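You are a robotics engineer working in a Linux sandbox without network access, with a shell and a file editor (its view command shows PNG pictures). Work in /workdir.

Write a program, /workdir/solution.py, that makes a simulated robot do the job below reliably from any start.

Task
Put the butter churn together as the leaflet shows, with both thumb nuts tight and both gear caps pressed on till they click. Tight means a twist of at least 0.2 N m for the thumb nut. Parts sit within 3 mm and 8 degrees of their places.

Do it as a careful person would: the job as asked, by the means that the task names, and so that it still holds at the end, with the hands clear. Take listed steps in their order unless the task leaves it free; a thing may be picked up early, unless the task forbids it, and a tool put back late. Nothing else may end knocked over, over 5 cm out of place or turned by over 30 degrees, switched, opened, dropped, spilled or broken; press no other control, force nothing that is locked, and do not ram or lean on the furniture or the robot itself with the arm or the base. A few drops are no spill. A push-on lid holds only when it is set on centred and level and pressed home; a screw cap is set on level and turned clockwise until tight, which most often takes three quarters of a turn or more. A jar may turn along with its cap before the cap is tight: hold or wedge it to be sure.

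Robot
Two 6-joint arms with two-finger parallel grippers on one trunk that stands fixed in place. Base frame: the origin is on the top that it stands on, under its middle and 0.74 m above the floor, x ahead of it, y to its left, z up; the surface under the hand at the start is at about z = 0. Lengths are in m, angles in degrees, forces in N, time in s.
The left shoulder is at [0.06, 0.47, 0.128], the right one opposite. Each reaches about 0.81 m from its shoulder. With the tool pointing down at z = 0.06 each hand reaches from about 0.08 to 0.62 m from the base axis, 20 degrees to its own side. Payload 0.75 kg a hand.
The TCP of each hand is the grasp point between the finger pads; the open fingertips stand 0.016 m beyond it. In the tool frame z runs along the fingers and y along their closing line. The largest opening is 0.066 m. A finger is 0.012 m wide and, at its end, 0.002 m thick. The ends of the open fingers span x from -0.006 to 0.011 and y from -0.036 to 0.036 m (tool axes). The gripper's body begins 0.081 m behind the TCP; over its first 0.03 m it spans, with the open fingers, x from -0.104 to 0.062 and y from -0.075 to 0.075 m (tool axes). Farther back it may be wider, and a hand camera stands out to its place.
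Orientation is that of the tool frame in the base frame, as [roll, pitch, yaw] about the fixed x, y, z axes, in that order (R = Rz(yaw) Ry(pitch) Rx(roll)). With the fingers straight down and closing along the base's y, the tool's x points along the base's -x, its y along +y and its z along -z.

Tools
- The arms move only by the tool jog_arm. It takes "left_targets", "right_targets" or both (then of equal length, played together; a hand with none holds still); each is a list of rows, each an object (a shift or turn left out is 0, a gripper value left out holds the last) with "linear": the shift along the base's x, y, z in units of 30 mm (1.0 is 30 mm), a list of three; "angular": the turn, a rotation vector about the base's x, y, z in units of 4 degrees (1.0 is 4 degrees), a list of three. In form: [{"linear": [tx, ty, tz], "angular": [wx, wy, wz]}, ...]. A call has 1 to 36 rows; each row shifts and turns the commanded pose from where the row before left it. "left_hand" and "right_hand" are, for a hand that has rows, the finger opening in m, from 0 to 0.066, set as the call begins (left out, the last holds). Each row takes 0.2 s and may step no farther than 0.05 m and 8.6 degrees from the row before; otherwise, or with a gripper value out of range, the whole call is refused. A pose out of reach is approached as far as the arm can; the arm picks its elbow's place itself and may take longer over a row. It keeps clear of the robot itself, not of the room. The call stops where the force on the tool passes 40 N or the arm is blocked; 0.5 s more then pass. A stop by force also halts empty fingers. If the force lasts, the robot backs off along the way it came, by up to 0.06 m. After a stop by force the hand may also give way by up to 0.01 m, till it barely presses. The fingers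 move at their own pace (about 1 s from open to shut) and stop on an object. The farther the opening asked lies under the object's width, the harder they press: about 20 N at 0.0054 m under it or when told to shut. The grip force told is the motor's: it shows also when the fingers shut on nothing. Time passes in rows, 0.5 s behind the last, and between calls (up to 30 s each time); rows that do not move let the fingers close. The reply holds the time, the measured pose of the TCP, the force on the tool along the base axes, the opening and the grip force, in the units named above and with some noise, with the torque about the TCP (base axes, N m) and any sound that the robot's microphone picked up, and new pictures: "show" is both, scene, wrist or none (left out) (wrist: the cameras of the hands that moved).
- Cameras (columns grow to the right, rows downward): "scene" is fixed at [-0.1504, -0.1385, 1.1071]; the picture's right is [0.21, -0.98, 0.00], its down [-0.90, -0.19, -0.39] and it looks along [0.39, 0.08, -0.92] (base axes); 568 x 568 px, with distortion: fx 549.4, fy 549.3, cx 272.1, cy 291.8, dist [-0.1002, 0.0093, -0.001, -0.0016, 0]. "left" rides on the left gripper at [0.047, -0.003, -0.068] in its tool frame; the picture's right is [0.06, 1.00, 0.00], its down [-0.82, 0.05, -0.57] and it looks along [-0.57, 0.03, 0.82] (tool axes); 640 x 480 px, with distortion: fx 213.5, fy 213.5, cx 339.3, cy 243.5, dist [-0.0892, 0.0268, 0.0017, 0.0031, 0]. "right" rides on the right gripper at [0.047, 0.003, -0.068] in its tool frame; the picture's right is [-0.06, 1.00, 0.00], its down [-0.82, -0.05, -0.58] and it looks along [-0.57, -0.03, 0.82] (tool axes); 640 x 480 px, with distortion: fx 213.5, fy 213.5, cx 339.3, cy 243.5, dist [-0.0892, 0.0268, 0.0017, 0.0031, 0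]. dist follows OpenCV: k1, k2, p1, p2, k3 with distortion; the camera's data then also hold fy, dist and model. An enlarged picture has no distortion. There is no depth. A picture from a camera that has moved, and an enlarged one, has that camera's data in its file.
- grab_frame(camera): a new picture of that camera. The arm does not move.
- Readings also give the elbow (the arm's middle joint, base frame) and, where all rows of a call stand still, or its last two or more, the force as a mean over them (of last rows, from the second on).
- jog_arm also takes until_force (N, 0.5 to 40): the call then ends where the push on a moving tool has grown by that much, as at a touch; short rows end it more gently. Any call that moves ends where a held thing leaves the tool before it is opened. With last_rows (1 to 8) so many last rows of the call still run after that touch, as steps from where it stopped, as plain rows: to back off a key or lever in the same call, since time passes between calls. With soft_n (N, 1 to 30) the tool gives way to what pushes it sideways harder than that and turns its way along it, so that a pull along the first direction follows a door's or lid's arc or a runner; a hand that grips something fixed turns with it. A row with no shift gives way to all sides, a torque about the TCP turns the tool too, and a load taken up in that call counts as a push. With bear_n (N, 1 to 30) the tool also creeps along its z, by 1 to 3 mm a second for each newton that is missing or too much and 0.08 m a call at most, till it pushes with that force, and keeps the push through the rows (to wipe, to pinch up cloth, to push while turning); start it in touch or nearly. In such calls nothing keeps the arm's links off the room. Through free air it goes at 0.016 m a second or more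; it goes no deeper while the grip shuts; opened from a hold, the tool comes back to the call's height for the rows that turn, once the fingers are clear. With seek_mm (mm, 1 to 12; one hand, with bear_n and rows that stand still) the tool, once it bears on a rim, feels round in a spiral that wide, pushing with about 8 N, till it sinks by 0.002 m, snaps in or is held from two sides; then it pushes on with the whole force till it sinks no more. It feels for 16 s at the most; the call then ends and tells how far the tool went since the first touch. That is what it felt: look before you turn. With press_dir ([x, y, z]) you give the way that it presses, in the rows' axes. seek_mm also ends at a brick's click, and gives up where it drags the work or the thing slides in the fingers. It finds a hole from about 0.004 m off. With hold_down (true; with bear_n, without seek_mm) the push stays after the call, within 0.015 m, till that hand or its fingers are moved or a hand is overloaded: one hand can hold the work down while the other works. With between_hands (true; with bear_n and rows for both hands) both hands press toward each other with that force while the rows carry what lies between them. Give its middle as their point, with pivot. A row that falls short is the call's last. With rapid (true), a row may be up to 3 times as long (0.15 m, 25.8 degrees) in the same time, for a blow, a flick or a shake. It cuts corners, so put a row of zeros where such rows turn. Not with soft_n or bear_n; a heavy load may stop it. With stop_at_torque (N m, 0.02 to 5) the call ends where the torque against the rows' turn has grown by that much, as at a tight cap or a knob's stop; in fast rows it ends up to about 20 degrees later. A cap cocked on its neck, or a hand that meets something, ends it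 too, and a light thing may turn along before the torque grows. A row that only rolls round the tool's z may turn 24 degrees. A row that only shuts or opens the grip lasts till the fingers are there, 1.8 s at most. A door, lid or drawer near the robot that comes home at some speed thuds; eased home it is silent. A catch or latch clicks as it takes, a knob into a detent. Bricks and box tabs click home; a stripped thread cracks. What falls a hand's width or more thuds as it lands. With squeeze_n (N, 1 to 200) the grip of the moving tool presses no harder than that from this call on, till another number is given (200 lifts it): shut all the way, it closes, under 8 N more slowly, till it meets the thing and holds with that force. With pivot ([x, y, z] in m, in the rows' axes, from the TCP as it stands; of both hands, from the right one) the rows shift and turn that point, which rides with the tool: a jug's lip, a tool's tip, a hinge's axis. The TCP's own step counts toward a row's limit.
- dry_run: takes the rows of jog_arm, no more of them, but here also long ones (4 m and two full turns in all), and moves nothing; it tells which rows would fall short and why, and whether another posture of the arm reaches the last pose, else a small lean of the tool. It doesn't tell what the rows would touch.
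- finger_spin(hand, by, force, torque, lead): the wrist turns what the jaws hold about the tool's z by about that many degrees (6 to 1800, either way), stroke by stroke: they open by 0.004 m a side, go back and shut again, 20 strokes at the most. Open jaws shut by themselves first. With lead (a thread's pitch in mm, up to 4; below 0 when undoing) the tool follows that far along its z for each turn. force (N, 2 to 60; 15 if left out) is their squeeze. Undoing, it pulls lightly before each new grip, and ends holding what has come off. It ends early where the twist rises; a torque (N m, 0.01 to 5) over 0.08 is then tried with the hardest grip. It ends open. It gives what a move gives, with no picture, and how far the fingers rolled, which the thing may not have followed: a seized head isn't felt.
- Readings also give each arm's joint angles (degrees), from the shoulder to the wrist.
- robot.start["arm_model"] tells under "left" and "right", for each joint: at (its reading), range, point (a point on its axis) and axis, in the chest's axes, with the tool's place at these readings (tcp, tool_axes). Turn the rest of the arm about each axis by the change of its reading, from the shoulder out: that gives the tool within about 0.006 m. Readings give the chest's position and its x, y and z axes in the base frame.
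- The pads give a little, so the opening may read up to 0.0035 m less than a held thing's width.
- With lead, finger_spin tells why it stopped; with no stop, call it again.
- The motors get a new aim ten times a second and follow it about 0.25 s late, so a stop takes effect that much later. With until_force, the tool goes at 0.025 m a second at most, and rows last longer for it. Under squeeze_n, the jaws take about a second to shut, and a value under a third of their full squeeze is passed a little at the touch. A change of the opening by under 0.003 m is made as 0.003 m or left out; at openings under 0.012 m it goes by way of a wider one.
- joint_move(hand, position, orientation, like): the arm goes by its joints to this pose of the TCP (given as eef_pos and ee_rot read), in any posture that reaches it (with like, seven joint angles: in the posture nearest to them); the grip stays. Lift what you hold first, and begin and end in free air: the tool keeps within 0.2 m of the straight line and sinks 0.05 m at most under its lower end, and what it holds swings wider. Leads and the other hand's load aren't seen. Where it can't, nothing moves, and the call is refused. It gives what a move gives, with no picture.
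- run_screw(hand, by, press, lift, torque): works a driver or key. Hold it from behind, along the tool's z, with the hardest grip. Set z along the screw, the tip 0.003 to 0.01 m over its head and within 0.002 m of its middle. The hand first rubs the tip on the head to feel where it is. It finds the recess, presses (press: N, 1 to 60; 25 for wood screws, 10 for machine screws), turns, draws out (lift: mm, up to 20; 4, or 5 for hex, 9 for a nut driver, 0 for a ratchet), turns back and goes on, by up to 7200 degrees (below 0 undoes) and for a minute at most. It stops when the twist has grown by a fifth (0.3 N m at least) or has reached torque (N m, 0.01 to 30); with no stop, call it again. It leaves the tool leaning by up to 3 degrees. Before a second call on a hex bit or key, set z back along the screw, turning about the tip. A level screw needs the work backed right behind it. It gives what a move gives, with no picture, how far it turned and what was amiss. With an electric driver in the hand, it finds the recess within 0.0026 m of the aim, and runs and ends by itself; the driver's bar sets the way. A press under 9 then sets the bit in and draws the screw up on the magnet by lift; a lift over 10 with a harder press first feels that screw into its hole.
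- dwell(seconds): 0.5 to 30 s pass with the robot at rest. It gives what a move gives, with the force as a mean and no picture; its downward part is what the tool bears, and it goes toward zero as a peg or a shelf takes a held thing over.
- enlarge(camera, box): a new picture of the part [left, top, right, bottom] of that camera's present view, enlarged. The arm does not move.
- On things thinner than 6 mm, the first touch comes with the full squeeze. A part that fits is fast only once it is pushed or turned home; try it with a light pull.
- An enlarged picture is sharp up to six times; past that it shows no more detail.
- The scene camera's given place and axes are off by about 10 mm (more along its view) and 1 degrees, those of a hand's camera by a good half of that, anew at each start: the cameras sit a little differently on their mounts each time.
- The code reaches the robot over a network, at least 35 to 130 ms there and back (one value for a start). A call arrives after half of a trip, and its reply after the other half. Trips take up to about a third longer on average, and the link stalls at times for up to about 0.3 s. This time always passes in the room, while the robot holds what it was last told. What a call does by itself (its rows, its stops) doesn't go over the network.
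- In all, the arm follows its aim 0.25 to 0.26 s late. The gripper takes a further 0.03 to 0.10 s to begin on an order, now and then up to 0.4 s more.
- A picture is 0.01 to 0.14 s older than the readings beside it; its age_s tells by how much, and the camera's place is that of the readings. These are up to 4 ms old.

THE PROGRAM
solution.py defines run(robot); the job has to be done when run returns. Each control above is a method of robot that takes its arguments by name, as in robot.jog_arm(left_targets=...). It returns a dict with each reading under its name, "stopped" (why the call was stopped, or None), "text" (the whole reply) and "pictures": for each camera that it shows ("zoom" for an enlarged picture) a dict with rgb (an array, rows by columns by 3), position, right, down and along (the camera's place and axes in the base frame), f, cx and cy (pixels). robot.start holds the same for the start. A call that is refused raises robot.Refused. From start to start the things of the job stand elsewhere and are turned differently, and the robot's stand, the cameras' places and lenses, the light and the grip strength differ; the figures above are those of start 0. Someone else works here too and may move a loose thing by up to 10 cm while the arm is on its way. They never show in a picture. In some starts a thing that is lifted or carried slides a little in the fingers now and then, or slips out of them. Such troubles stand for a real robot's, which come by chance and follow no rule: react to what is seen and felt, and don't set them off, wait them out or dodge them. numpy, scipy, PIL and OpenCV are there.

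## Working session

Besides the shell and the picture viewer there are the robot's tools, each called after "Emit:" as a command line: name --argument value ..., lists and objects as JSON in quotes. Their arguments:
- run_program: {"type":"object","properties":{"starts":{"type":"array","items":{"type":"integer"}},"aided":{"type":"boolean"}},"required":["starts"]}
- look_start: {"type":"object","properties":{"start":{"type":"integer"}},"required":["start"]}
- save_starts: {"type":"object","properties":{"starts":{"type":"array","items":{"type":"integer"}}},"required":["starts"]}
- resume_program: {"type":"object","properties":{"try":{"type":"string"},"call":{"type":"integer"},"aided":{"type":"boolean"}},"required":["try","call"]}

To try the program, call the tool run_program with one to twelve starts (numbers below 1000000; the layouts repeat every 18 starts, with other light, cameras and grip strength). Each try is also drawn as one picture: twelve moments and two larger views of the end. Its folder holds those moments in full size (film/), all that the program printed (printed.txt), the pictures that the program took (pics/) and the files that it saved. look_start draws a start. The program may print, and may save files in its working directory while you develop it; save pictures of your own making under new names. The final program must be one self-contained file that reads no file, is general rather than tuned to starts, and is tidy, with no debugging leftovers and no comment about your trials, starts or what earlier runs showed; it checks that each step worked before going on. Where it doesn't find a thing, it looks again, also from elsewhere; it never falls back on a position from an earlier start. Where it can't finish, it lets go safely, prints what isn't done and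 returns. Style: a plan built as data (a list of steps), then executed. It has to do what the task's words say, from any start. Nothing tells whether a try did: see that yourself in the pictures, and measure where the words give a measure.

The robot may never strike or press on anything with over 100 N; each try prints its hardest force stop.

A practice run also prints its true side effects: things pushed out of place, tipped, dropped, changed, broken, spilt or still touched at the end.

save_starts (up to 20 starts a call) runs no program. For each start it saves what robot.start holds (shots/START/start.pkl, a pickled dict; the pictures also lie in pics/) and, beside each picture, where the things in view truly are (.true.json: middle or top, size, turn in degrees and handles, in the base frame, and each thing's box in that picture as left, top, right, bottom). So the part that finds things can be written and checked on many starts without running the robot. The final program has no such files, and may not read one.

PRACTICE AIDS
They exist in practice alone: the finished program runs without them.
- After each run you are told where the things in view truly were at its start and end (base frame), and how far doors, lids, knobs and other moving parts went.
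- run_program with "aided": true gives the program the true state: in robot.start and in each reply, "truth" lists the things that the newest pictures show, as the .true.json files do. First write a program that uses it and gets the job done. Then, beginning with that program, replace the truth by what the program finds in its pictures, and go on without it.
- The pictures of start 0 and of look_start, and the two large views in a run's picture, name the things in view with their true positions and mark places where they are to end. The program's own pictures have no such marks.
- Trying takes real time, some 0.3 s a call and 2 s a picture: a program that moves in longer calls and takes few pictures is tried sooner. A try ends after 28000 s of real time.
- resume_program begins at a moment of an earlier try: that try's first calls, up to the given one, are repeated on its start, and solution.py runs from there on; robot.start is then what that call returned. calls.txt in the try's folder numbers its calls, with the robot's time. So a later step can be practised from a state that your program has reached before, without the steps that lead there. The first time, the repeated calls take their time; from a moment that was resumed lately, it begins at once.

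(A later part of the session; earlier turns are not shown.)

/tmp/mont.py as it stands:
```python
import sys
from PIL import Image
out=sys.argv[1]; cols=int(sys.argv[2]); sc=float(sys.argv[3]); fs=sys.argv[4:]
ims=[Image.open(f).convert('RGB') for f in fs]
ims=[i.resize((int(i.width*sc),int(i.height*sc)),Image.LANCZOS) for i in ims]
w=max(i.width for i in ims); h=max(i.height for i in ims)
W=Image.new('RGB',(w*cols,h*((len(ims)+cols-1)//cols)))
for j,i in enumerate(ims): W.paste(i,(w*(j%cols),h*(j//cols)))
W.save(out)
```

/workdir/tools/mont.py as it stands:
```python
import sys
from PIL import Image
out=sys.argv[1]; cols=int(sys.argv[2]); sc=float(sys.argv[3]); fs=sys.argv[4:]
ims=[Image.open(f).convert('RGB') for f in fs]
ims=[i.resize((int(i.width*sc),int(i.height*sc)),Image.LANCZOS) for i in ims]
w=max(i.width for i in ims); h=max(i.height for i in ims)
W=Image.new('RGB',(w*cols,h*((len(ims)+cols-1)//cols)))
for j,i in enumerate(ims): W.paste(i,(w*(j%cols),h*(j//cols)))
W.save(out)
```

```bash
cd /workdir; mkdir -p dev; cat > dev/base0.py <<'E'
import numpy as np, time, pickle, os
from scipy.spatial.transform import Rotation as Rot
def rv(v): return Rot.from_rotvec(v).as_matrix()
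def logm(R): return Rot.from_matrix(R).as_rotvec()
def Rz(a): return rv([0,0,np.radians(a)])
def Ry(a): return rv([0,np.radians(a),0])
def Rx(a): return rv([np.radians(a),0,0])
DOWN=np.diag([-1.,1,-1])
LOG=[]
class Arm:
    def __init__(s,robot,name):
        s.r=robot; s.n=name; s.upd(robot.start); s.cp=s.p.copy(); s.cR=s.R.copy()
    def upd(s,r):
        s.last=r
        s.p=np.array(r[s.n+'_eef_pos']); s.R=Rot.from_euler('xyz',r[s.n+'_ee_rot'],degrees=True).as_matrix()
        s.q=np.array(r[s.n+'_joint angles']); s.F=np.array(r[s.n+'_wrist_force']); s.T=np.array(r[s.n+'_wrist_torque'])
    def jog(s,dp=(0,0,0),dr=(0,0,0),n=None,still=0,hand=None,step=0.03,**k):
        dp=np.array(dp,float); dr=np.array(dr,float)
        if n is None: n=int(max(1,np.ceil(np.linalg.norm(dp)/step),np.ceil(np.degrees(np.linalg.norm(dr))/6)))
        rows=[{"linear":list(dp/n/0.03),"angular":list(np.degrees(dr)/n/4)}]*n+[{"linear":[0,0,0]}]*still
        a={s.n+'_targets':rows}
        if hand is not None: a[s.n+'_hand']=hand
        r=s.r.jog_arm(**a,**k); s.upd(r); s.cp=s.cp+dp; s.cR=rv(dr)@s.cR
        if r['stopped']: print('STOP',r['stopped'])
        return r
    def go(s,p,R=None,**k):
        R=s.cR if R is None else R
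        return s.jog(np.array(p)-s.cp,logm(R@s.cR.T),**k)
    def cam(s):
        c=s.r.start['pictures'][s.n]; return c
    def px(s,pic,P):
        d=np.array(P)-pic['position']; x=d@pic['right']/(d@pic['along']); y=d@pic['down']/(d@pic['along'])
        r2=x*x+y*y; k=1+pic['dist'][0]*r2+pic['dist'][1]*r2*r2
        return np.array([x*k*pic['f']+pic['cx'],y*k*pic['f']+pic['cy']])
def truth(r,name):
    t=r['truth']; t=t['things'] if isinstance(t,dict) else t
    return [x for x in t if x['name']==name]
E
cat > solution.py <<'E'
import sys,os
print(os.getcwd(), os.listdir('.'), os.cpu_count(), os.path.exists('/workdir/dev/base0.py'))
E
cat dev/base0.py >> solution.py; cat >> solution.py <<'E'
def run(robot):
    print(type(robot.start['truth']), str(robot.start['truth'])[:300])
    L=Arm(robot,'left'); R=Arm(robot,'right')
    t=time.time()
    # shaft from the side
    L.go([0.25,0.37,0.24],DOWN,still=2)
    L.go([0.27,0.37,0.13],Ry(-40)@DOWN,still=2,show='wrist')
    print(L.p,L.q,time.time()-t)
    r=robot.enlarge(camera='left',box=[240,100,440,340]); print(r['text'],r['pictures']['zoom']['rgb'].shape,time.time()-t)
    r=robot.enlarge(camera='left',box=[280,240,400,330]); print(r['text'],r['pictures']['zoom']['rgb'].shape,time.time()-t)
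    L.go([0.27,0.37,0.24],DOWN,still=2)
    L.go([0.275,0.348,0.20],DOWN,still=2)
    L.go([0.275,0.348,0.07],DOWN,still=2,show='wrist')
    L.go([0.195,0.175,0.07],DOWN,still=2)
    L.go([0.165,0.175,0.04],DOWN,still=2,show='wrist')
    L.go([0.165,0.253,0.05],DOWN,still=2)
    L.go([0.14,0.253,0.035],Ry(-15)@DOWN,still=2,show='wrist')
    R.go([0.30,0,0.23],DOWN,still=2,show='wrist')
    R.go([0.287,-0.478,0.23],DOWN,still=2)
    R.go([0.31,-0.478,0.04],DOWN,still=2,show='wrist')
    R.go([0.30,-0.26,0.10],DOWN,still=2)
    R.go([0.39,-0.265,0.085],DOWN,still=2,show='wrist')
    R.go([0.25,-0.181,0.085],DOWN,still=2)
    R.go([0.25,-0.181,0.05],DOWN,still=2,show='wrist')
    print(time.time()-t)
E
```

```text
(no output)
```

Emit:
run_program --starts '[0]' --aided true

```text
start 0: the program ran to its end; ended at 33 s after 18 calls; force stops 0; side effects: none; picture: runs/003_start0/film.png
truly, at the start (base frame, m): churn stand middle [0.27, 0.002, 0.072], turned -81.0 degrees; dasher shaft middle [0.363, 0.37, 0.081], turned -90.0 degrees; churn paddle middle [0.228, 0.348, 0.023], turned -90.0 degrees; churn paddle middle [0.243, 0.194, 0.023], turned -140.0 degrees; paddle spacer middle [0.148, 0.175, 0.007], turned 23.0 degrees; churn lid middle [0.373, -0.265, 0.031], turned -90.0 degrees; shaft bushing middle [0.149, 0.253, 0.008], turned -172.0 degrees; small gear middle [0.287, -0.478, 0.006], turned -156.0 degrees; crank wheel middle [0.126, -0.208, 0.029], turned 130.0 degrees; gear cap middle [0.405, 0.142, 0.007], turned -63.0 degrees; thumb nut middle [0.107, -0.344, 0.007], turned 23.0 degrees; gear cap middle [0.395, 0.432, 0.007], turned 152.0 degrees; thumb nut middle [0.232, -0.181, 0.019], turned -153.0 degrees; dasher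 board middle [0.288, 0.285, 0.018], turned -90.0 degrees; churn leaflet middle [0.558, 0.012, 0.133], turned -90.0 degrees; lid board middle [0.308, -0.265, 0.006], turned -90.0 degrees
truly, at the end (base frame, m): churn stand middle [0.27, 0.002, 0.072], turned -81.0 degrees; dasher shaft middle [0.363, 0.37, 0.081], turned -90.0 degrees; churn paddle middle [0.228, 0.348, 0.023], turned -90.0 degrees; churn paddle middle [0.243, 0.194, 0.023], turned -140.0 degrees; paddle spacer middle [0.148, 0.175, 0.007], turned 23.0 degrees; churn lid middle [0.373, -0.265, 0.031], turned -90.0 degrees; shaft bushing middle [0.149, 0.253, 0.008], turned -172.0 degrees; small gear middle [0.287, -0.478, 0.006], turned -156.0 degrees; crank wheel middle [0.126, -0.208, 0.029], turned 130.0 degrees; gear cap middle [0.405, 0.142, 0.007], turned -63.0 degrees; thumb nut middle [0.107, -0.344, 0.007], turned 23.0 degrees; gear cap middle [0.395, 0.432, 0.007], turned 152.0 degrees; thumb nut middle [0.232, -0.181, 0.019], turned -153.0 degrees; lid board middle [0.308, -0.265, 0.006], turned -90.0 degrees; dasher board middle [0.288, 0.285, 0.018], turned -90.0 degrees; churn leaflet middle [0.558, 0.012, 0.133], turned -90.0 degrees
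/workdir/runs/003_start0 ['.link', 'solution.py', 'printed.txt', 'pics'] 2 True
<class 'list'> [{'name': 'churn stand', 'centre': [0.27, 0.002, 0.072], 'size': [0.2, 0.14, 0.144], 'yaw': -81.0, 'tilt': 0, 'foot_top_z': [0.0, 0.144]}, {'name': 'dasher shaft', 'centre': [0.363, 0.37, 0.081], 'size': [0.021, 0.021, 0.13], 'yaw': -90.0, 'tilt': 0, 'foot_top_z': [0.016, 0.146]}, {'name': 'churn pa
[0.2704 0.371  0.1343] [ 50.9 -41.3   0.  152.2 -41.8  49.   73.3] 6.271416425704956
1.90 times; it has an f, cx and cy of its own (480, 640, 3) 7.3766632080078125
5.23 times; it has an f, cx and cy of its own (480, 640, 3) 8.101813077926636
62.1344838142395
```

```bash
cd /workdir/runs/003_start0/pics; ls *.png; python3 /tmp/mont.py /tmp/m0.png 3 1 $(ls *.png | tail -n +4 | head -6);  python3 /tmp/mont.py /tmp/m1.png 2 1 $(ls *.png | tail -n +10)
```

```text
000_left.png
000_right.png
000_scene.png
002_left.png
003_zoom.png
004_zoom.png
008_left.png
011_left.png
013_left.png
014_right.png
017_right.png
020_right.png
023_right.png
```

View /tmp/m0.png

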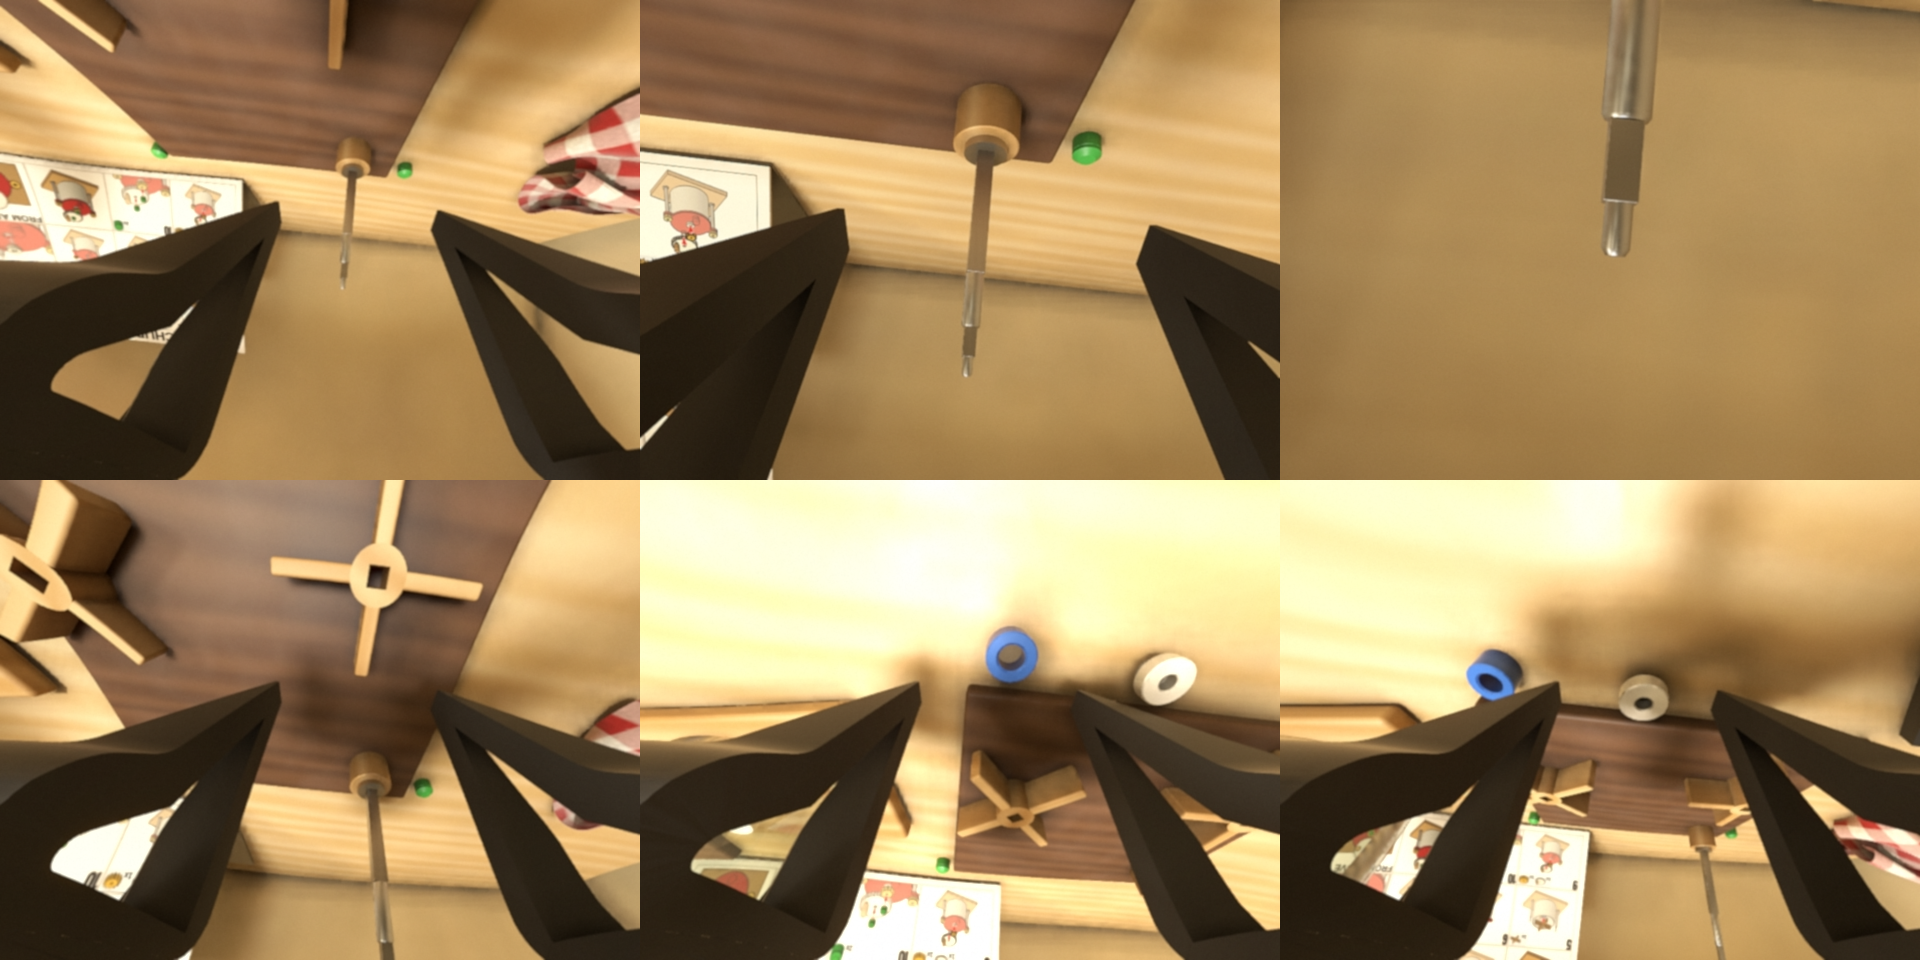

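View /tmp/m1.png

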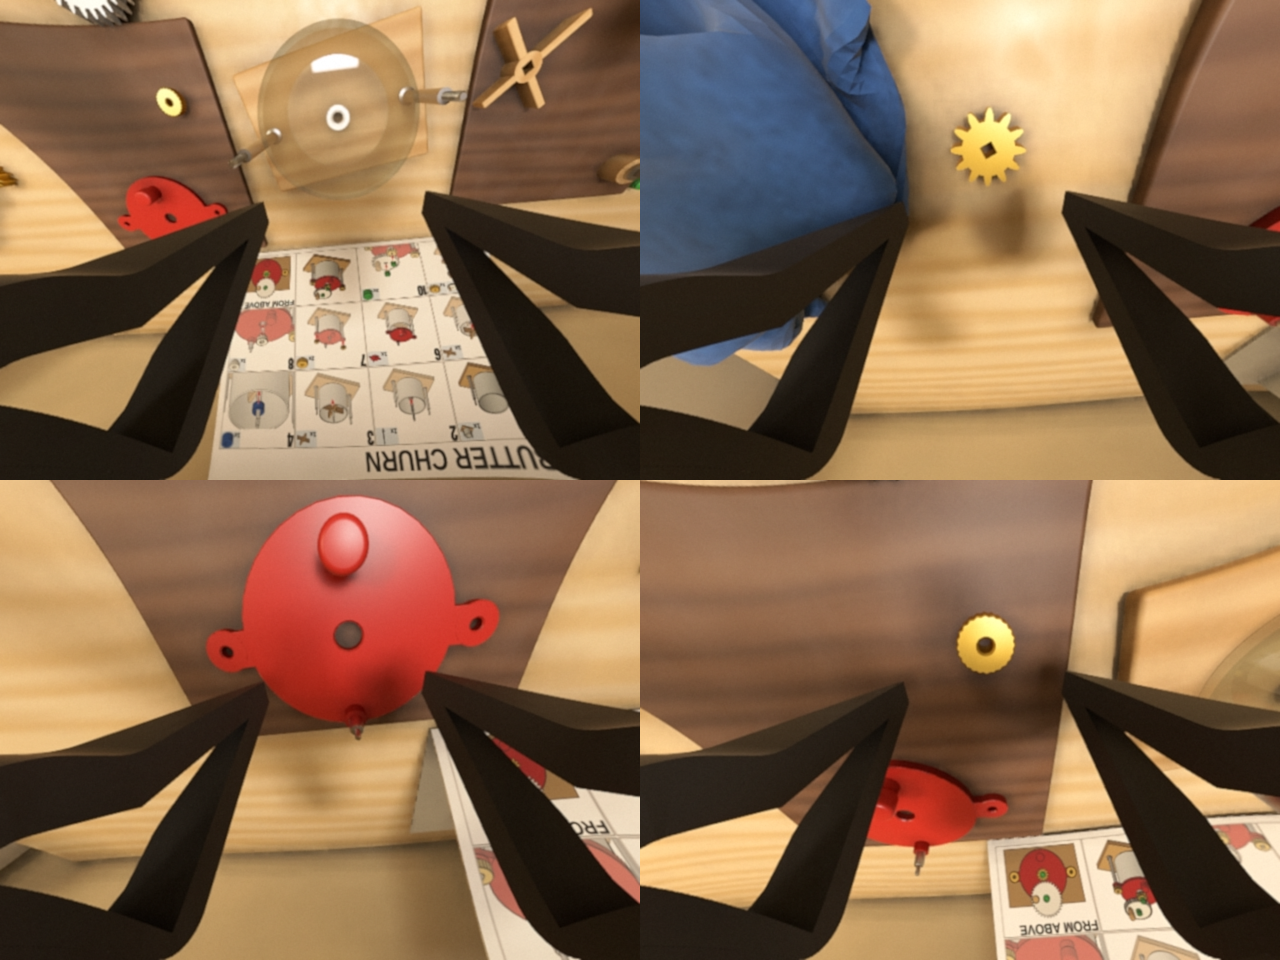

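```bash
cd /workdir
cp dev/base0.py solution.py; cat >> solution.py <<'E'
def run(robot):
    np.set_printoptions(precision=2,suppress=True,linewidth=200)
    L=Arm(robot,'left'); R=Arm(robot,'right')
    t=time.time(); print('t0',t%10000)
    st=np.array(truth(robot.start,'churn stand')[0]['centre'])
    L.go([0.3,0.4,0.27],DOWN)
    R.go([st[0],st[1],0.22],DOWN,still=3)
    def show(tag): print(tag,'cmd',(R.cp-p0)*1e3,'read',(R.p-p0)*1e3,'rot',np.degrees(logm(R.R@DOWN.T)),'F',R.F,'t',R.last['clock'])
    p0=R.cp.copy(); show('start')
    for ax in (0,1,2):
        for sg in (1,-1):
            for i in range(5):
                d=np.zeros(3); d[ax]=sg*0.001*(1 if ax<2 else 2)
                R.jog(d); show(f'ax{ax}')
    print(time.time()-t)
E
```

```text
(no output)
```

Emit:
run_program --starts '[0,1,2]' --aided true

```text
start 0: the program ran to its end; ended at 27 s after 32 calls; force stops 0; side effects: none; picture: runs/004_start0/film.png
truly, at the start (base frame, m): churn stand middle [0.27, 0.002, 0.072], turned -81.0 degrees; dasher shaft middle [0.363, 0.37, 0.081], turned -90.0 degrees; churn paddle middle [0.228, 0.348, 0.023], turned -90.0 degrees; churn paddle middle [0.243, 0.194, 0.023], turned -140.0 degrees; paddle spacer middle [0.148, 0.175, 0.007], turned 23.0 degrees; churn lid middle [0.373, -0.265, 0.031], turned -90.0 degrees; shaft bushing middle [0.149, 0.253, 0.008], turned -172.0 degrees; small gear middle [0.287, -0.478, 0.006], turned -156.0 degrees; crank wheel middle [0.126, -0.208, 0.029], turned 130.0 degrees; gear cap middle [0.405, 0.142, 0.007], turned -63.0 degrees; thumb nut middle [0.107, -0.344, 0.007], turned 23.0 degrees; gear cap middle [0.395, 0.432, 0.007], turned 152.0 degrees; thumb nut middle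 [0.232, -0.181, 0.019], turned -153.0 degrees; dasher board middle [0.288, 0.285, 0.018], turned -90.0 degrees; churn leaflet middle [0.558, 0.012, 0.133], turned -90.0 degrees; lid board middle [0.308, -0.265, 0.006], turned -90.0 degrees
truly, at the end (base frame, m): churn stand middle [0.27, 0.002, 0.072], turned -81.0 degrees; dasher shaft middle [0.363, 0.37, 0.081], turned -90.0 degrees; churn paddle middle [0.228, 0.348, 0.023], turned -90.0 degrees; churn paddle middle [0.243, 0.194, 0.023], turned -140.0 degrees; paddle spacer middle [0.148, 0.175, 0.007], turned 23.0 degrees; churn lid middle [0.373, -0.265, 0.031], turned -90.0 degrees; shaft bushing middle [0.149, 0.253, 0.008], turned -172.0 degrees; small gear middle [0.287, -0.478, 0.006], turned -156.0 degrees; crank wheel middle [0.126, -0.208, 0.029], turned 130.0 degrees; gear cap middle [0.405, 0.142, 0.007], turned -63.0 degrees; thumb nut middle [0.107, -0.344, 0.007], turned 23.0 degrees; gear cap middle [0.395, 0.432, 0.007], turned 152.0 degrees; thumb nut middle [0.232, -0.181, 0.019], turned -153.0 degrees; dasher board middle [0.288, 0.285, 0.018], turned -90.0 degrees; churn leaflet middle [0.558, 0.012, 0.133], turned -90.0 degrees; lid board middle [0.308, -0.265, 0.006], turned -90.0 degrees
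0.] read [-0.2 -0.8  1.8] rot [ 0.1 -0.2  0.3] F [-3.  -6.  -2.1] t 4.4
ax0 cmd [3. 0. 0.] read [ 0.  -0.3  2.7] rot [ 0.1 -0.2  0.3] F [-1.6 -6.1 -3.1] t 5.2
ax0 cmd [4. 0. 0.] read [ 0.7 -0.6  2.6] rot [ 0.1 -0.2  0.2] F [-1.8 -2.3  0.7] t 6.0
ax0 cmd [5. 0. 0.] read [ 2.2 -1.   2.8] rot [ 0.1 -0.2  0.1] F [-1.5 -3.2 -1.5] t 6.8
ax0 cmd [4. 0. 0.] read [ 2.4 -1.   2.7] rot [ 0.1 -0.2  0. ] F [-1.5 -3.4 -2.3] t 7.8
ax0 cmd [3. 0. 0.] read [ 2.6 -0.8  2.7] rot [ 0.2 -0.2  0. ] F [ 0.  -1.2  0.1] t 8.6
ax0 cmd [2. 0. 0.] read [ 2.8 -0.4  2.1] rot [ 0.3 -0.2  0. ] F [0.6 2.7 2.1] t 9.4
ax0 cmd [1. 0. 0.] read [ 2.6 -0.5  1.2] rot [ 0.2 -0.2  0. ] F [0.7 3.1 1. ] t 10.2
ax0 cmd [0. 0. 0.] read [ 2.6 -0.6 -0.9] rot [-0.1 -0.1 -0. ] F [2.1 4.9 2.3] t 11.0
ax1 cmd [0. 1. 0.] read [ 2.3 -1.  -0.5] rot [-0.2 -0.   0. ] F [ 0.3 -4.  -1.8] t 11.9
ax1 cmd [0. 2. 0.] read [ 0.8 -0.5  2.5] rot [ 0.1 -0.1  0. ] F [-2.1 -4.9 -2.7] t 12.7
ax1 cmd [0. 3. 0.] read [1.5 0.4 2.2] rot [ 0.1 -0.1  0. ] F [-2.1 -5.3 -2.9] t 13.4
ax1 cmd [0. 4. 0.] read [1.8 1.4 2.1] rot [ 0.1 -0.2  0. ] F [-1.9 -5.1 -2.7] t 14.2
ax1 cmd [0. 5. 0.] read [0.9 3.  2.5] rot [ 0.2 -0.2  0.1] F [-3.  -6.3 -2.3] t 15.0
ax1 cmd [0. 4. 0.] read [1.2 3.2 2.1] rot [ 0.1 -0.1  0.1] F [-0.4  0.   0. ] t 15.8
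ax1 cmd [0. 3. 0.] read [ 1.4  3.9 -2.1] rot [-0.1 -0.1  0.1] F [2.3 3.9 1.1] t 16.6
ax1 cmd [0. 2. 0.] read [ 1.   3.4 -7.6] rot [-0.7  0.2  0.1] F [2.6 5.4 0.5] t 17.4
ax1 cmd [0. 1. 0.] read [ 0.9  2.8 -7.1] rot [-0.7  0.2  0.1] F [2.7 6.1 2.1] t 18.2
ax1 cmd [0. 0. 0.] read [ 0.3  1.6 -7.5] rot [-0.7  0.2  0.1] F [2.4 6.5 2.3] t 19.0
ax2 cmd [0. 0. 2.] read [-0.2  0.5 -7.4] rot [-1.   0.3  0.1] F [ 0.4  1.1 -1.4] t 19.8
ax2 cmd [0. 0. 4.] read [-0.4 -0.1 -2.1] rot [-0.7  0.2  0.1] F [-0.5 -1.3 -2.2] t 20.6
ax2 cmd [0. 0. 6.] read [-0.6 -0.6  0.2] rot [-0.6  0.2  0.1] F [-1.4 -3.2 -3.3] t 21.4
ax2 cmd [0. 0. 8.] read [-0.9 -1.2  9.3] rot [ 0.  -0.1 -0. ] F [-2.1 -5.1 -3. ] t 22.2
ax2 cmd [ 0.  0. 10.] read [-1.  -1.4 12.2] rot [ 0.2 -0.2  0. ] F [-2.7 -5.5 -3.4] t 23.0
ax2 cmd [0. 0. 8.] read [-0.5 -0.4 12.1] rot [ 0.4 -0.3  0. ] F [0.9 1.2 0.3] t 23.8
ax2 cmd [0. 0. 6.] read [-0.3  0.2  8.8] rot [ 0.3 -0.2  0. ] F [1.3 2.8 1.7] t 24.6
ax2 cmd [0. 0. 4.] read [0.  0.9 3.6] rot [ 0.  -0.1  0.1] F [0.7 3.4 1.5] t 25.4
ax2 cmd [0. 0. 2.] read [ 0.1  1.1 -2.7] rot [-0.4  0.1  0.1] F [1.5 4.7 1.9] t 26.2
ax2 cmd [0. 0. 0.] read [ 0.2  1.5 -7.7] rot [-0.7  0.2  0.1] F [2.9 5.9 2.6] t 27.0
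33.60134267807007

start 1: the program ran to its end; ended at 27 s after 32 calls; force stops 0; side effects: none; picture: runs/004_start1/film.png
truly, at the start (base frame, m): churn stand middle [0.325, -0.051, 0.072], turned -86.0 degrees; dasher shaft middle [0.413, 0.32, 0.081], turned -90.0 degrees; churn paddle middle [0.278, 0.298, 0.023], turned -90.0 degrees; churn paddle middle [0.205, 0.177, 0.02], turned 67.0 degrees; paddle spacer middle [0.328, 0.094, 0.012], turned 2.0 degrees; churn lid middle [0.419, -0.336, 0.031], turned -89.0 degrees; shaft bushing middle [0.387, 0.246, 0.02], turned 159.0 degrees; small gear middle [0.451, -0.054, 0.006], turned 40.0 degrees; crank wheel middle [0.219, -0.491, 0.031], turned -148.0 degrees; gear cap middle [0.477, 0.396, 0.007], turned 162.0 degrees; thumb nut middle [0.34, -0.215, 0.019], turned 81.0 degrees; gear cap middle [0.452, 0.269, 0.019], turned 93.0 degrees; thumb nut middle [0.36, -0.484, 0.007], turned 39.0 degrees; dasher board middle [0.338, 0.235, 0.018], turned -90.0 degrees; churn leaflet middle [0.621, -0.059, 0.133], turned -92.0 degrees; lid board middle [0.355, -0.338, 0.006], turned -89.0 degrees
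truly, at the end (base frame, m): churn stand middle [0.325, -0.051, 0.072], turned -86.0 degrees; dasher shaft middle [0.413, 0.32, 0.081], turned -90.0 degrees; churn paddle middle [0.278, 0.298, 0.023], turned -90.0 degrees; churn paddle middle [0.205, 0.177, 0.02], turned 67.0 degrees; paddle spacer middle [0.328, 0.094, 0.012], turned 2.0 degrees; churn lid middle [0.419, -0.336, 0.031], turned -89.0 degrees; shaft bushing middle [0.387, 0.246, 0.02], turned 159.0 degrees; small gear middle [0.451, -0.054, 0.006], turned 40.0 degrees; crank wheel middle [0.219, -0.491, 0.031], turned -148.0 degrees; gear cap middle [0.477, 0.396, 0.007], turned 162.0 degrees; thumb nut middle [0.34, -0.215, 0.019], turned 81.0 degrees; gear cap middle [0.452, 0.269, 0.019], turned 93.0 degrees; thumb nut middle [0.36, -0.484, 0.007], turned 39.0 degrees; churn leaflet middle [0.621, -0.059, 0.133], turned -92.0 degrees; dasher board middle [0.338, 0.235, 0.018], turned -90.0 degrees; napkin middle [0.383, 0.61, 0.022], its own corners [[0.381, 0.504, 0.001], [0.323, 0.572, 0.001], [0.449, 0.689, 0.001], [0.407, 0.615, 0.043]], 23% lying open
t [0.1 0.  0.3] F [-3.4 -3.8 -3. ] t 4.7
ax0 cmd [2. 0. 0.] read [-0.5 -0.1  0.5] rot [0.1 0.  0.3] F [-3.1 -4.3 -1.2] t 5.5
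ax0 cmd [3. 0. 0.] read [ 0.  -0.1  0.5] rot [0.1 0.  0.2] F [-2.  -4.  -2.3] t 6.2
ax0 cmd [4. 0. 0.] read [1.  0.4 1.1] rot [0.1 0.  0.1] F [-2.9 -4.  -2.6] t 7.0
ax0 cmd [5. 0. 0.] read [2.  0.7 1.1] rot [ 0.2 -0.1  0.1] F [-1.1 -2.2 -1. ] t 7.8
ax0 cmd [4. 0. 0.] read [2.1 0.7 1.1] rot [ 0.2 -0.1  0.1] F [-0.8 -2.3  0. ] t 8.5
ax0 cmd [3. 0. 0.] read [2.4 1.1 1. ] rot [ 0.3 -0.1  0.1] F [1.1 1.4 1.2] t 9.3
ax0 cmd [2. 0. 0.] read [2.4 1.2 0.2] rot [ 0.3 -0.1  0.1] F [1.8 3.1 1.1] t 10.1
ax0 cmd [1. 0. 0.] read [ 2.2  0.9 -1.4] rot [0.1 0.  0.1] F [1.7 3.2 2. ] t 10.8
ax0 cmd [0. 0. 0.] read [ 2.2  0.8 -1.4] rot [0.1 0.  0.1] F [2.4 3.1 1. ] t 11.6
ax1 cmd [0. 1. 0.] read [ 2.1  0.8 -1.5] rot [0.1 0.  0.1] F [ 1.3  0.8 -0.6] t 12.4
ax1 cmd [0. 2. 0.] read [ 1.2  0.5 -1.4] rot [-0.1  0.1  0.1] F [-2.5 -2.8 -1.8] t 13.1
ax1 cmd [0. 3. 0.] read [1.1 0.7 1. ] rot [0.1 0.  0.1] F [-2.8 -4.2 -1.8] t 13.9
ax1 cmd [0. 4. 0.] read [1.  1.3 0.6] rot [0.1 0.  0. ] F [-3.3 -4.4 -2.2] t 14.7
ax1 cmd [0. 5. 0.] read [ 0.5  1.9 -0.1] rot [0. 0. 0.] F [-2.  -4.3 -3.1] t 15.4
ax1 cmd [0. 4. 0.] read [0.5 2.1 0. ] rot [0.1 0.  0. ] F [-0.8 -1.8 -0.4] t 16.2
ax1 cmd [0. 3. 0.] read [0.9 2.6 0. ] rot [0.2 0.  0. ] F [1.2 1.3 1.6] t 17.0
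ax1 cmd [0. 2. 0.] read [ 1.   2.8 -0.4] rot [ 0.2 -0.1  0. ] F [1.7 3.3 2.1] t 17.7
ax1 cmd [0. 1. 0.] read [ 0.5  2.3 -5.1] rot [-0.3  0.2  0. ] F [2.1 5.1 1.6] t 18.5
ax1 cmd [0. 0. 0.] read [ 0.2  1.9 -5.9] rot [-0.3  0.3  0. ] F [2.5 4.9 2.5] t 19.3
ax2 cmd [0. 0. 2.] read [-0.2  0.6 -5.9] rot [-0.6  0.4  0. ] F [0.8 0.6 0.3] t 20.0
ax2 cmd [0. 0. 4.] read [-0.9 -0.1 -4.7] rot [-0.8  0.6  0. ] F [-1.1 -0.5 -0.9] t 20.8
ax2 cmd [0. 0. 6.] read [-1.1 -0.6 -1.2] rot [-0.7  0.5  0. ] F [-0.1 -0.8 -2.5] t 21.6
ax2 cmd [0. 0. 8.] read [-1.  -0.4  3.3] rot [-0.4  0.3  0. ] F [-0.5 -0.9 -1.6] t 22.3
ax2 cmd [ 0.  0. 10.] read [-0.9 -0.4  8.2] rot [-0.1  0.2  0. ] F [-2.4 -4.  -1.9] t 23.1
ax2 cmd [0. 0. 8.] read [-0.5  0.4  8.3] rot [ 0. -0. -0.] F [-0.6  0.   0.2] t 23.9
ax2 cmd [0. 0. 6.] read [-0.1  1.2  5.3] rot [ 0.1 -0.  -0. ] F [1.9 3.  2.4] t 24.6
ax2 cmd [0. 0. 4.] read [0.2 1.4 3.9] rot [ 0.1 -0.  -0. ] F [2.5 2.9 1.6] t 25.4
ax2 cmd [0. 0. 2.] read [ 0.3  1.4 -1.3] rot [-0.2  0.2  0. ] F [3.  4.2 0.7] t 26.2
ax2 cmd [0. 0. 0.] read [ 0.2  1.4 -5.9] rot [-0.4  0.3  0. ] F [3.  4.  2.3] t 26.9
32.10375928878784

start 2: the program ran to its end; ended at 27 s after 32 calls; force stops 0; side effects: none; picture: runs/004_start2/film.png
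truly, at the start (base frame, m): churn stand middle [0.325, -0.052, 0.072], turned -80.0 degrees; dasher shaft middle [0.388, 0.329, 0.081], turned -86.0 degrees; churn paddle middle [0.255, 0.298, 0.023], turned -86.0 degrees; churn paddle middle [0.223, 0.167, 0.023], turned 169.0 degrees; paddle spacer middle [0.34, 0.283, 0.019], turned -43.0 degrees; churn lid middle [0.423, -0.315, 0.031], turned -90.0 degrees; shaft bushing middle [0.369, 0.193, 0.02], turned 130.0 degrees; small gear middle [0.234, -0.5, 0.006], turned -171.0 degrees; crank wheel middle [0.242, -0.251, 0.035], turned -112.0 degrees; gear cap middle [0.429, 0.148, 0.019], turned 97.0 degrees; thumb nut middle [0.166, -0.151, 0.007], turned 124.0 degrees; gear cap middle [0.472, 0.355, 0.008], turned -92.0 degrees; thumb nut middle [0.207, -0.435, 0.01], turned -135.0 degrees; dasher board middle [0.319, 0.24, 0.018], turned -86.0 degrees; lid board middle [0.358, -0.315, 0.006], turned -90.0 degrees; churn leaflet middle [0.626, -0.017, 0.133], turned -91.0 degrees
truly, at the end (base frame, m): churn stand middle [0.325, -0.052, 0.072], turned -80.0 degrees; dasher shaft middle [0.388, 0.329, 0.081], turned -86.0 degrees; churn paddle middle [0.255, 0.298, 0.023], turned -86.0 degrees; churn paddle middle [0.223, 0.167, 0.023], turned 169.0 degrees; paddle spacer middle [0.34, 0.283, 0.019], turned -43.0 degrees; churn lid middle [0.423, -0.315, 0.031], turned -90.0 degrees; shaft bushing middle [0.369, 0.193, 0.02], turned 130.0 degrees; crank wheel middle [0.242, -0.251, 0.035], turned -112.0 degrees; gear cap middle [0.429, 0.148, 0.019], turned 97.0 degrees; thumb nut middle [0.166, -0.151, 0.007], turned 124.0 degrees; gear cap middle [0.472, 0.355, 0.008], turned -92.0 degrees; thumb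 nut middle [0.207, -0.435, 0.01], turned -135.0 degrees; dasher board middle [0.319, 0.24, 0.018], turned -86.0 degrees; churn leaflet middle [0.626, -0.017, 0.133], turned -91.0 degrees; napkin middle [0.383, 0.61, 0.022], its own corners [[0.381, 0.504, 0.001], [0.323, 0.572, 0.001], [0.449, 0.689, 0.001], [0.407, 0.615, 0.043]], 23% lying open; lid board middle [0.358, -0.315, 0.006], turned -90.0 degrees
 [ 1.4 -1.8 -1.4] rot [-0.2 -0.   0.3] F [-2.2 -4.2 -1.4] t 5.7
ax0 cmd [3. 0. 0.] read [ 1.5 -1.8 -0.7] rot [-0.3 -0.   0.3] F [-4.2 -3.8 -2.6] t 6.4
ax0 cmd [4. 0. 0.] read [ 2.1 -0.5 -0.5] rot [-0.2 -0.   0.3] F [-3.2 -4.  -2.3] t 7.2
ax0 cmd [5. 0. 0.] read [ 2.4 -0.1 -0.4] rot [-0.2 -0.   0.3] F [-2.9 -3.4 -2.6] t 7.9
ax0 cmd [4. 0. 0.] read [ 2.4 -0.1 -0.4] rot [-0.2 -0.   0.3] F [-2.2 -2.1 -1.2] t 8.7
ax0 cmd [3. 0. 0.] read [ 2.5 -0.1 -0.4] rot [-0.2 -0.   0.3] F [-1.2 -1.9 -1.4] t 9.4
ax0 cmd [2. 0. 0.] read [ 2.8  0.4 -0.7] rot [-0.1 -0.1  0.3] F [1.3 1.3 0.9] t 10.2
ax0 cmd [1. 0. 0.] read [ 2.8  0.2 -1.9] rot [-0.2 -0.   0.3] F [-0.5  1.3  0.1] t 11.2
ax0 cmd [0. 0. 0.] read [ 2.6 -0.1 -1.9] rot [-0.3 -0.   0.2] F [-0.1  2.   1.4] t 11.9
ax1 cmd [0. 1. 0.] read [ 2.5 -0.1 -1.9] rot [-0.3 -0.   0.3] F [ 0.7 -0.1  0.9] t 12.7
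ax1 cmd [0. 2. 0.] read [ 2.1 -0.3 -1.9] rot [-0.4  0.1  0.1] F [-1.8 -2.8 -2.5] t 13.4
ax1 cmd [0. 3. 0.] read [ 1.9  0.2 -0.2] rot [-0.3 -0.   0.1] F [-1.8 -4.7 -2.3] t 14.2
ax1 cmd [0. 4. 0.] read [1.8 1.2 0. ] rot [-0.2 -0.   0.1] F [-2.2 -4.2 -2.1] t 14.9
ax1 cmd [0. 5. 0.] read [1.8 1.3 0. ] rot [-0.2 -0.   0.1] F [-2.9 -3.4 -1.6] t 15.7
ax1 cmd [0. 4. 0.] read [1.7 1.4 0.1] rot [-0.2 -0.1  0.1] F [-2.1 -4.7 -2. ] t 16.5
ax1 cmd [0. 3. 0.] read [1.7 1.4 0.1] rot [-0.2 -0.1  0.1] F [-0.3 -0.8  0.5] t 17.2
ax1 cmd [0. 2. 0.] read [ 2.1  1.9 -0.2] rot [-0.1 -0.1  0.2] F [1.2 1.8 1.5] t 18.1
ax1 cmd [0. 1. 0.] read [ 1.9  1.9 -1.6] rot [-0.2 -0.1  0.2] F [1.1 3.1 0.6] t 18.8
ax1 cmd [0. 0. 0.] read [ 1.6  1.3 -3.7] rot [-0.4  0.1  0.2] F [2.4 3.9 1.2] t 19.6
ax2 cmd [0. 0. 2.] read [ 0.9  0.4 -3.7] rot [-0.7  0.3  0.2] F [ 0.7 -0.5 -1.5] t 20.3
ax2 cmd [0. 0. 4.] read [ 0.8 -0.2 -3. ] rot [-0.8  0.3  0.2] F [-1.4 -2.3 -2.2] t 21.1
ax2 cmd [0. 0. 6.] read [ 0.1 -0.6 -0.4] rot [-0.8  0.4  0.2] F [-1.  -2.3 -2. ] t 21.9
ax2 cmd [0. 0. 8.] read [ 0.4 -0.9  3. ] rot [-0.7  0.3  0.2] F [-2.2 -2.5 -3. ] t 22.6
ax2 cmd [ 0.  0. 10.] read [ 0.2 -0.7  6.9] rot [-0.5  0.1  0.2] F [-1.3 -4.4 -2. ] t 23.4
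ax2 cmd [0. 0. 8.] read [0.7 0.1 6.7] rot [-0.3 -0.   0.2] F [ 0.2 -1.6  0.5] t 24.1
ax2 cmd [0. 0. 6.] read [1.1 0.7 5. ] rot [-0.1 -0.1  0.2] F [1.3 1.6 2.7] t 24.9
ax2 cmd [0. 0. 4.] read [1.4 1.3 3.1] rot [-0.1 -0.1  0.2] F [1.7 2.7 0.5] t 25.6
ax2 cmd [0. 0. 2.] read [ 1.5  1.5 -1.2] rot [-0.3 -0.   0.2] F [1.8 2.9 1.9] t 26.4
ax2 cmd [0. 0. 0.] read [ 1.6  1.6 -3.5] rot [-0.4  0.1  0.2] F [1.2 3.  1.7] t 27.1
31.563199043273926
```

```bash
cd /workdir/runs; head -qn1 004_*/printed.txt; ls -l --time-style=full-iso 004_start0 004_start2| awk '{print $7,$9}'; cat > /tmp/k.py <<'E'
import pickle,numpy as np
np.set_printoptions(precision=4,suppress=True)
from scipy.spatial.transform import Rotation as Rot
s=pickle.load(open('/workdir/shots/0/start.pkl','rb'))
for h in ('left','right'):
    m=s['arm_model'][h]; P=np.array(m['point']); print(np.linalg.norm(np.diff(P,axis=0),axis=1), np.linalg.norm(P[6]-m['tcp']))
for i in range(6):
  s=pickle.load(open(f'/workdir/shots/{i}/start.pkl','rb'))
  for h in ('left','right'):
    R=Rot.from_euler('xyz',s[h+'_ee_rot'],degrees=True).as_matrix(); p=np.array(s[h+'_eef_pos']); c=s['pictures'][h]
    print(h,R.T@(c['position']-p),R.T@c['right'],R.T@c['down'],R.T@c['along'])
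E
python3 /tmp/k.py
```

```text
t0 3854.1627094745636
t0 3855.5570714473724
t0 3856.6718747615814
 
 
00:00:00.000000000 calls.txt
18:38:16.446441734 film
00:00:00.000000000 film.png
18:37:33.792181532 pics
18:38:07.761245659 printed.txt
18:37:33.252052916 solution.py
 
 
 
00:00:00.000000000 calls.txt
18:38:16.994441757 film
00:00:00.000000000 film.png
18:37:36.391581131 pics
18:38:08.232264845 printed.txt
18:37:35.816678900 solution.py
[0.048  0.     0.3059 0.2    0.1001 0.1048] 0.09492049304549573
[0.048  0.     0.3058 0.1999 0.1001 0.1047] 0.09502536503481585
left [ 0.0466 -0.003  -0.0692] [0.0595 0.9983 0.0001] [-0.816   0.0487 -0.576 ] [-0.575   0.0341  0.8174]
right [ 0.0471  0.0028 -0.0681] [-0.059   0.9982  0.0007] [-0.8152 -0.0478 -0.5771] [-0.5761 -0.0346  0.8166]
left [ 0.0465 -0.0027 -0.0694] [0.0588 0.9982 0.0001] [-0.8161  0.0481 -0.5759] [-0.575   0.0337  0.8176]
right [ 0.047   0.0026 -0.0679] [-0.0597  0.9983 -0.0008] [-0.8164 -0.0492 -0.5755] [-0.5745 -0.0337  0.8179]
left [ 0.0469 -0.0025 -0.0694] [ 0.0592  0.9983 -0.0016] [-0.8156  0.0473 -0.5767] [-0.5757  0.0354  0.8169]
right [ 0.0468  0.0029 -0.0678] [-0.0604  0.9982 -0.0013] [-0.8153 -0.0501 -0.5769] [-0.5759 -0.0338  0.8168]
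left [ 0.0478 -0.0029 -0.0692] [ 0.0594  0.9982 -0.0017] [-0.8165  0.0474 -0.5753] [-0.5742  0.0356  0.818 ]
right [ 0.0471  0.0028 -0.0678] [-0.0589  0.9982 -0.001 ] [-0.8177 -0.0488 -0.5736] [-0.5727 -0.0331  0.8192]
left [ 0.0469 -0.0034 -0.0697] [ 0.0612  0.9982 -0.0003] [-0.817   0.05   -0.5746] [-0.5734  0.0355  0.8184]
right [ 0.0473  0.0027 -0.0678] [-0.0589  0.9982  0.0001] [-0.8164 -0.0482 -0.5756] [-0.5745 -0.034   0.8178]
left [ 0.0472 -0.0033 -0.0695] [0.0601 0.9982 0.0003] [-0.8169  0.0493 -0.5747] [-0.5737  0.0343  0.8184]
right [ 0.0471  0.0025 -0.0675] [-0.0591  0.9982  0.0013] [-0.817  -0.0476 -0.5747] [-0.5737 -0.035   0.8184]
```

```bash
cd /workdir; cat >> dev/base0.py <<'E'
class Kin:
    def __init__(s,robot_start,name):
        m=robot_start['arm_model'][name]; ix=[0,1,3,4,5,6]
        s.q0=np.radians(np.array(m['at'])[ix]); s.P=np.array(m['point'])[ix]+[0,0,0.128]
        s.A=np.array(m['axis'])[ix]; s.A/=np.linalg.norm(s.A,axis=1)[:,None]
        s.tcp=np.array(m['tcp'])+[0,0,0.128]; s.R0=Rot.from_matrix(np.array(m['tool_axes']).T).as_matrix()
    def fk(s,q):
        R=np.eye(3); t=np.zeros(3); P=[];A=[]
        for i in range(6):
            P.append(R@s.P[i]+t); A.append(R@s.A[i])
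            Ri=rv(s.A[i]*(q[i]-s.q0[i])); t=t+R@(s.P[i]-Ri@s.P[i]); R=R@Ri
        p=R@s.tcp+t; P=np.array(P);A=np.array(A)
        return p,R@s.R0,np.vstack([np.cross(A,p-P).T,A.T])
    def ik(s,p,R,q):
        q=q.copy()
        for _ in range(30):
            p1,R1,J=s.fk(q); e=np.r_[p-p1,logm(R@R1.T)]
            if np.abs(e).max()<1e-7: break
            q+=np.linalg.solve(J.T@J+1e-8*np.eye(6),J.T@e)
        return q
IX=[0,1,3,4,5,6]
E
cp dev/base0.py solution.py; cat >> solution.py <<'E'
def run(robot):
    A=[Arm(robot,'left'),Arm(robot,'right')]; K=[Kin(robot.start,a.n) for a in A]
    A[0].go([0.33,0.2,0.2],DOWN)
    A[1].go([0.32,-0.1,0.22],DOWN,still=3)
    for a in A: a.upd(A[1].last)
    c0=[k.ik(a.cp,a.cR,np.radians(a.q[IX])) for a,k in zip(A,K)]
    rng=np.random.default_rng(1)
    amp=np.radians([0.8,1.2,2.0,2.5,2.5,2.5]); per=np.array([36,44,52,28,40,32])
    log=[]
    for i in range(110):
        ph=(i/per+0.25)%1; tri=np.where(ph<0.5,4*ph-1,3-4*ph)
        arg={}; cs=[]
        for a,k,c in zip(A,K,c0):
            cq=c+amp*tri; p,R,J=k.fk(cq); cs.append(cq)
            arg[a.n+'_targets']=[{"linear":list((p-a.cp)/0.03),"angular":list(np.degrees(logm(R@a.cR.T))/4)}]
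            a.cp,a.cR=p,R
        r=robot.jog_arm(**arg)
        row=[]
        for a,k,cq in zip(A,K,cs):
            a.upd(r); q=k.ik(a.p,a.R,cq); J=k.fk(q)[2]
            row.append(np.r_[cq,q,J.T@np.r_[a.F,a.T],np.radians(a.q[IX])])
        log.append(row)
    np.save('log.npy',np.array(log))
E
cat > tools/plot.py <<'E'
import numpy as np, cv2
def panel(series,w=600,h=220,title='',xs=None,dots=False):
    im=np.full((h,w,3),255,np.uint8); al=np.concatenate([np.ravel(s) for s in series]); lo,hi=np.nanmin(al),np.nanmax(al); hi+=1e-9
    cols=[(200,0,0),(0,0,220),(0,150,0),(0,150,200),(150,0,150),(90,90,90)]
    if xs is None: xs=[np.arange(len(s)) for s in series]
    ax=np.concatenate(xs); x0,x1=ax.min(),ax.max()+1e-9
    if lo<0<hi: y=int(h-10-(0-lo)/(hi-lo)*(h-30)); cv2.line(im,(0,y),(w,y),(200,200,200))
    for j,(s,x) in enumerate(zip(series,xs)):
        P=np.c_[10+(np.array(x)-x0)/(x1-x0)*(w-20),h-10-(np.array(s)-lo)/(hi-lo)*(h-30)].astype(np.int32)
        if not dots: cv2.polylines(im,[P],False,cols[j%6],1,cv2.LINE_AA)
        for p in P: cv2.circle(im,tuple(map(int,p)),2 if dots else 1,cols[j%6],-1)
    cv2.putText(im,f'{title} y[{lo:.3g},{hi:.3g}] x[{x0:.3g},{x1:.3g}]',(5,14),0,0.45,(0,0,0),1,cv2.LINE_AA); cv2.rectangle(im,(0,0),(w-1,h-1),(0,0,0))
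    return im
def grid(ps,cols,out):
    ps=list(ps)
    while len(ps)%cols: ps.append(np.zeros_like(ps[0]))
    cv2.imwrite(out,np.vstack([np.hstack(ps[i:i+cols]) for i in range(0,len(ps),cols)]))
E
```

```text
(no output)
```

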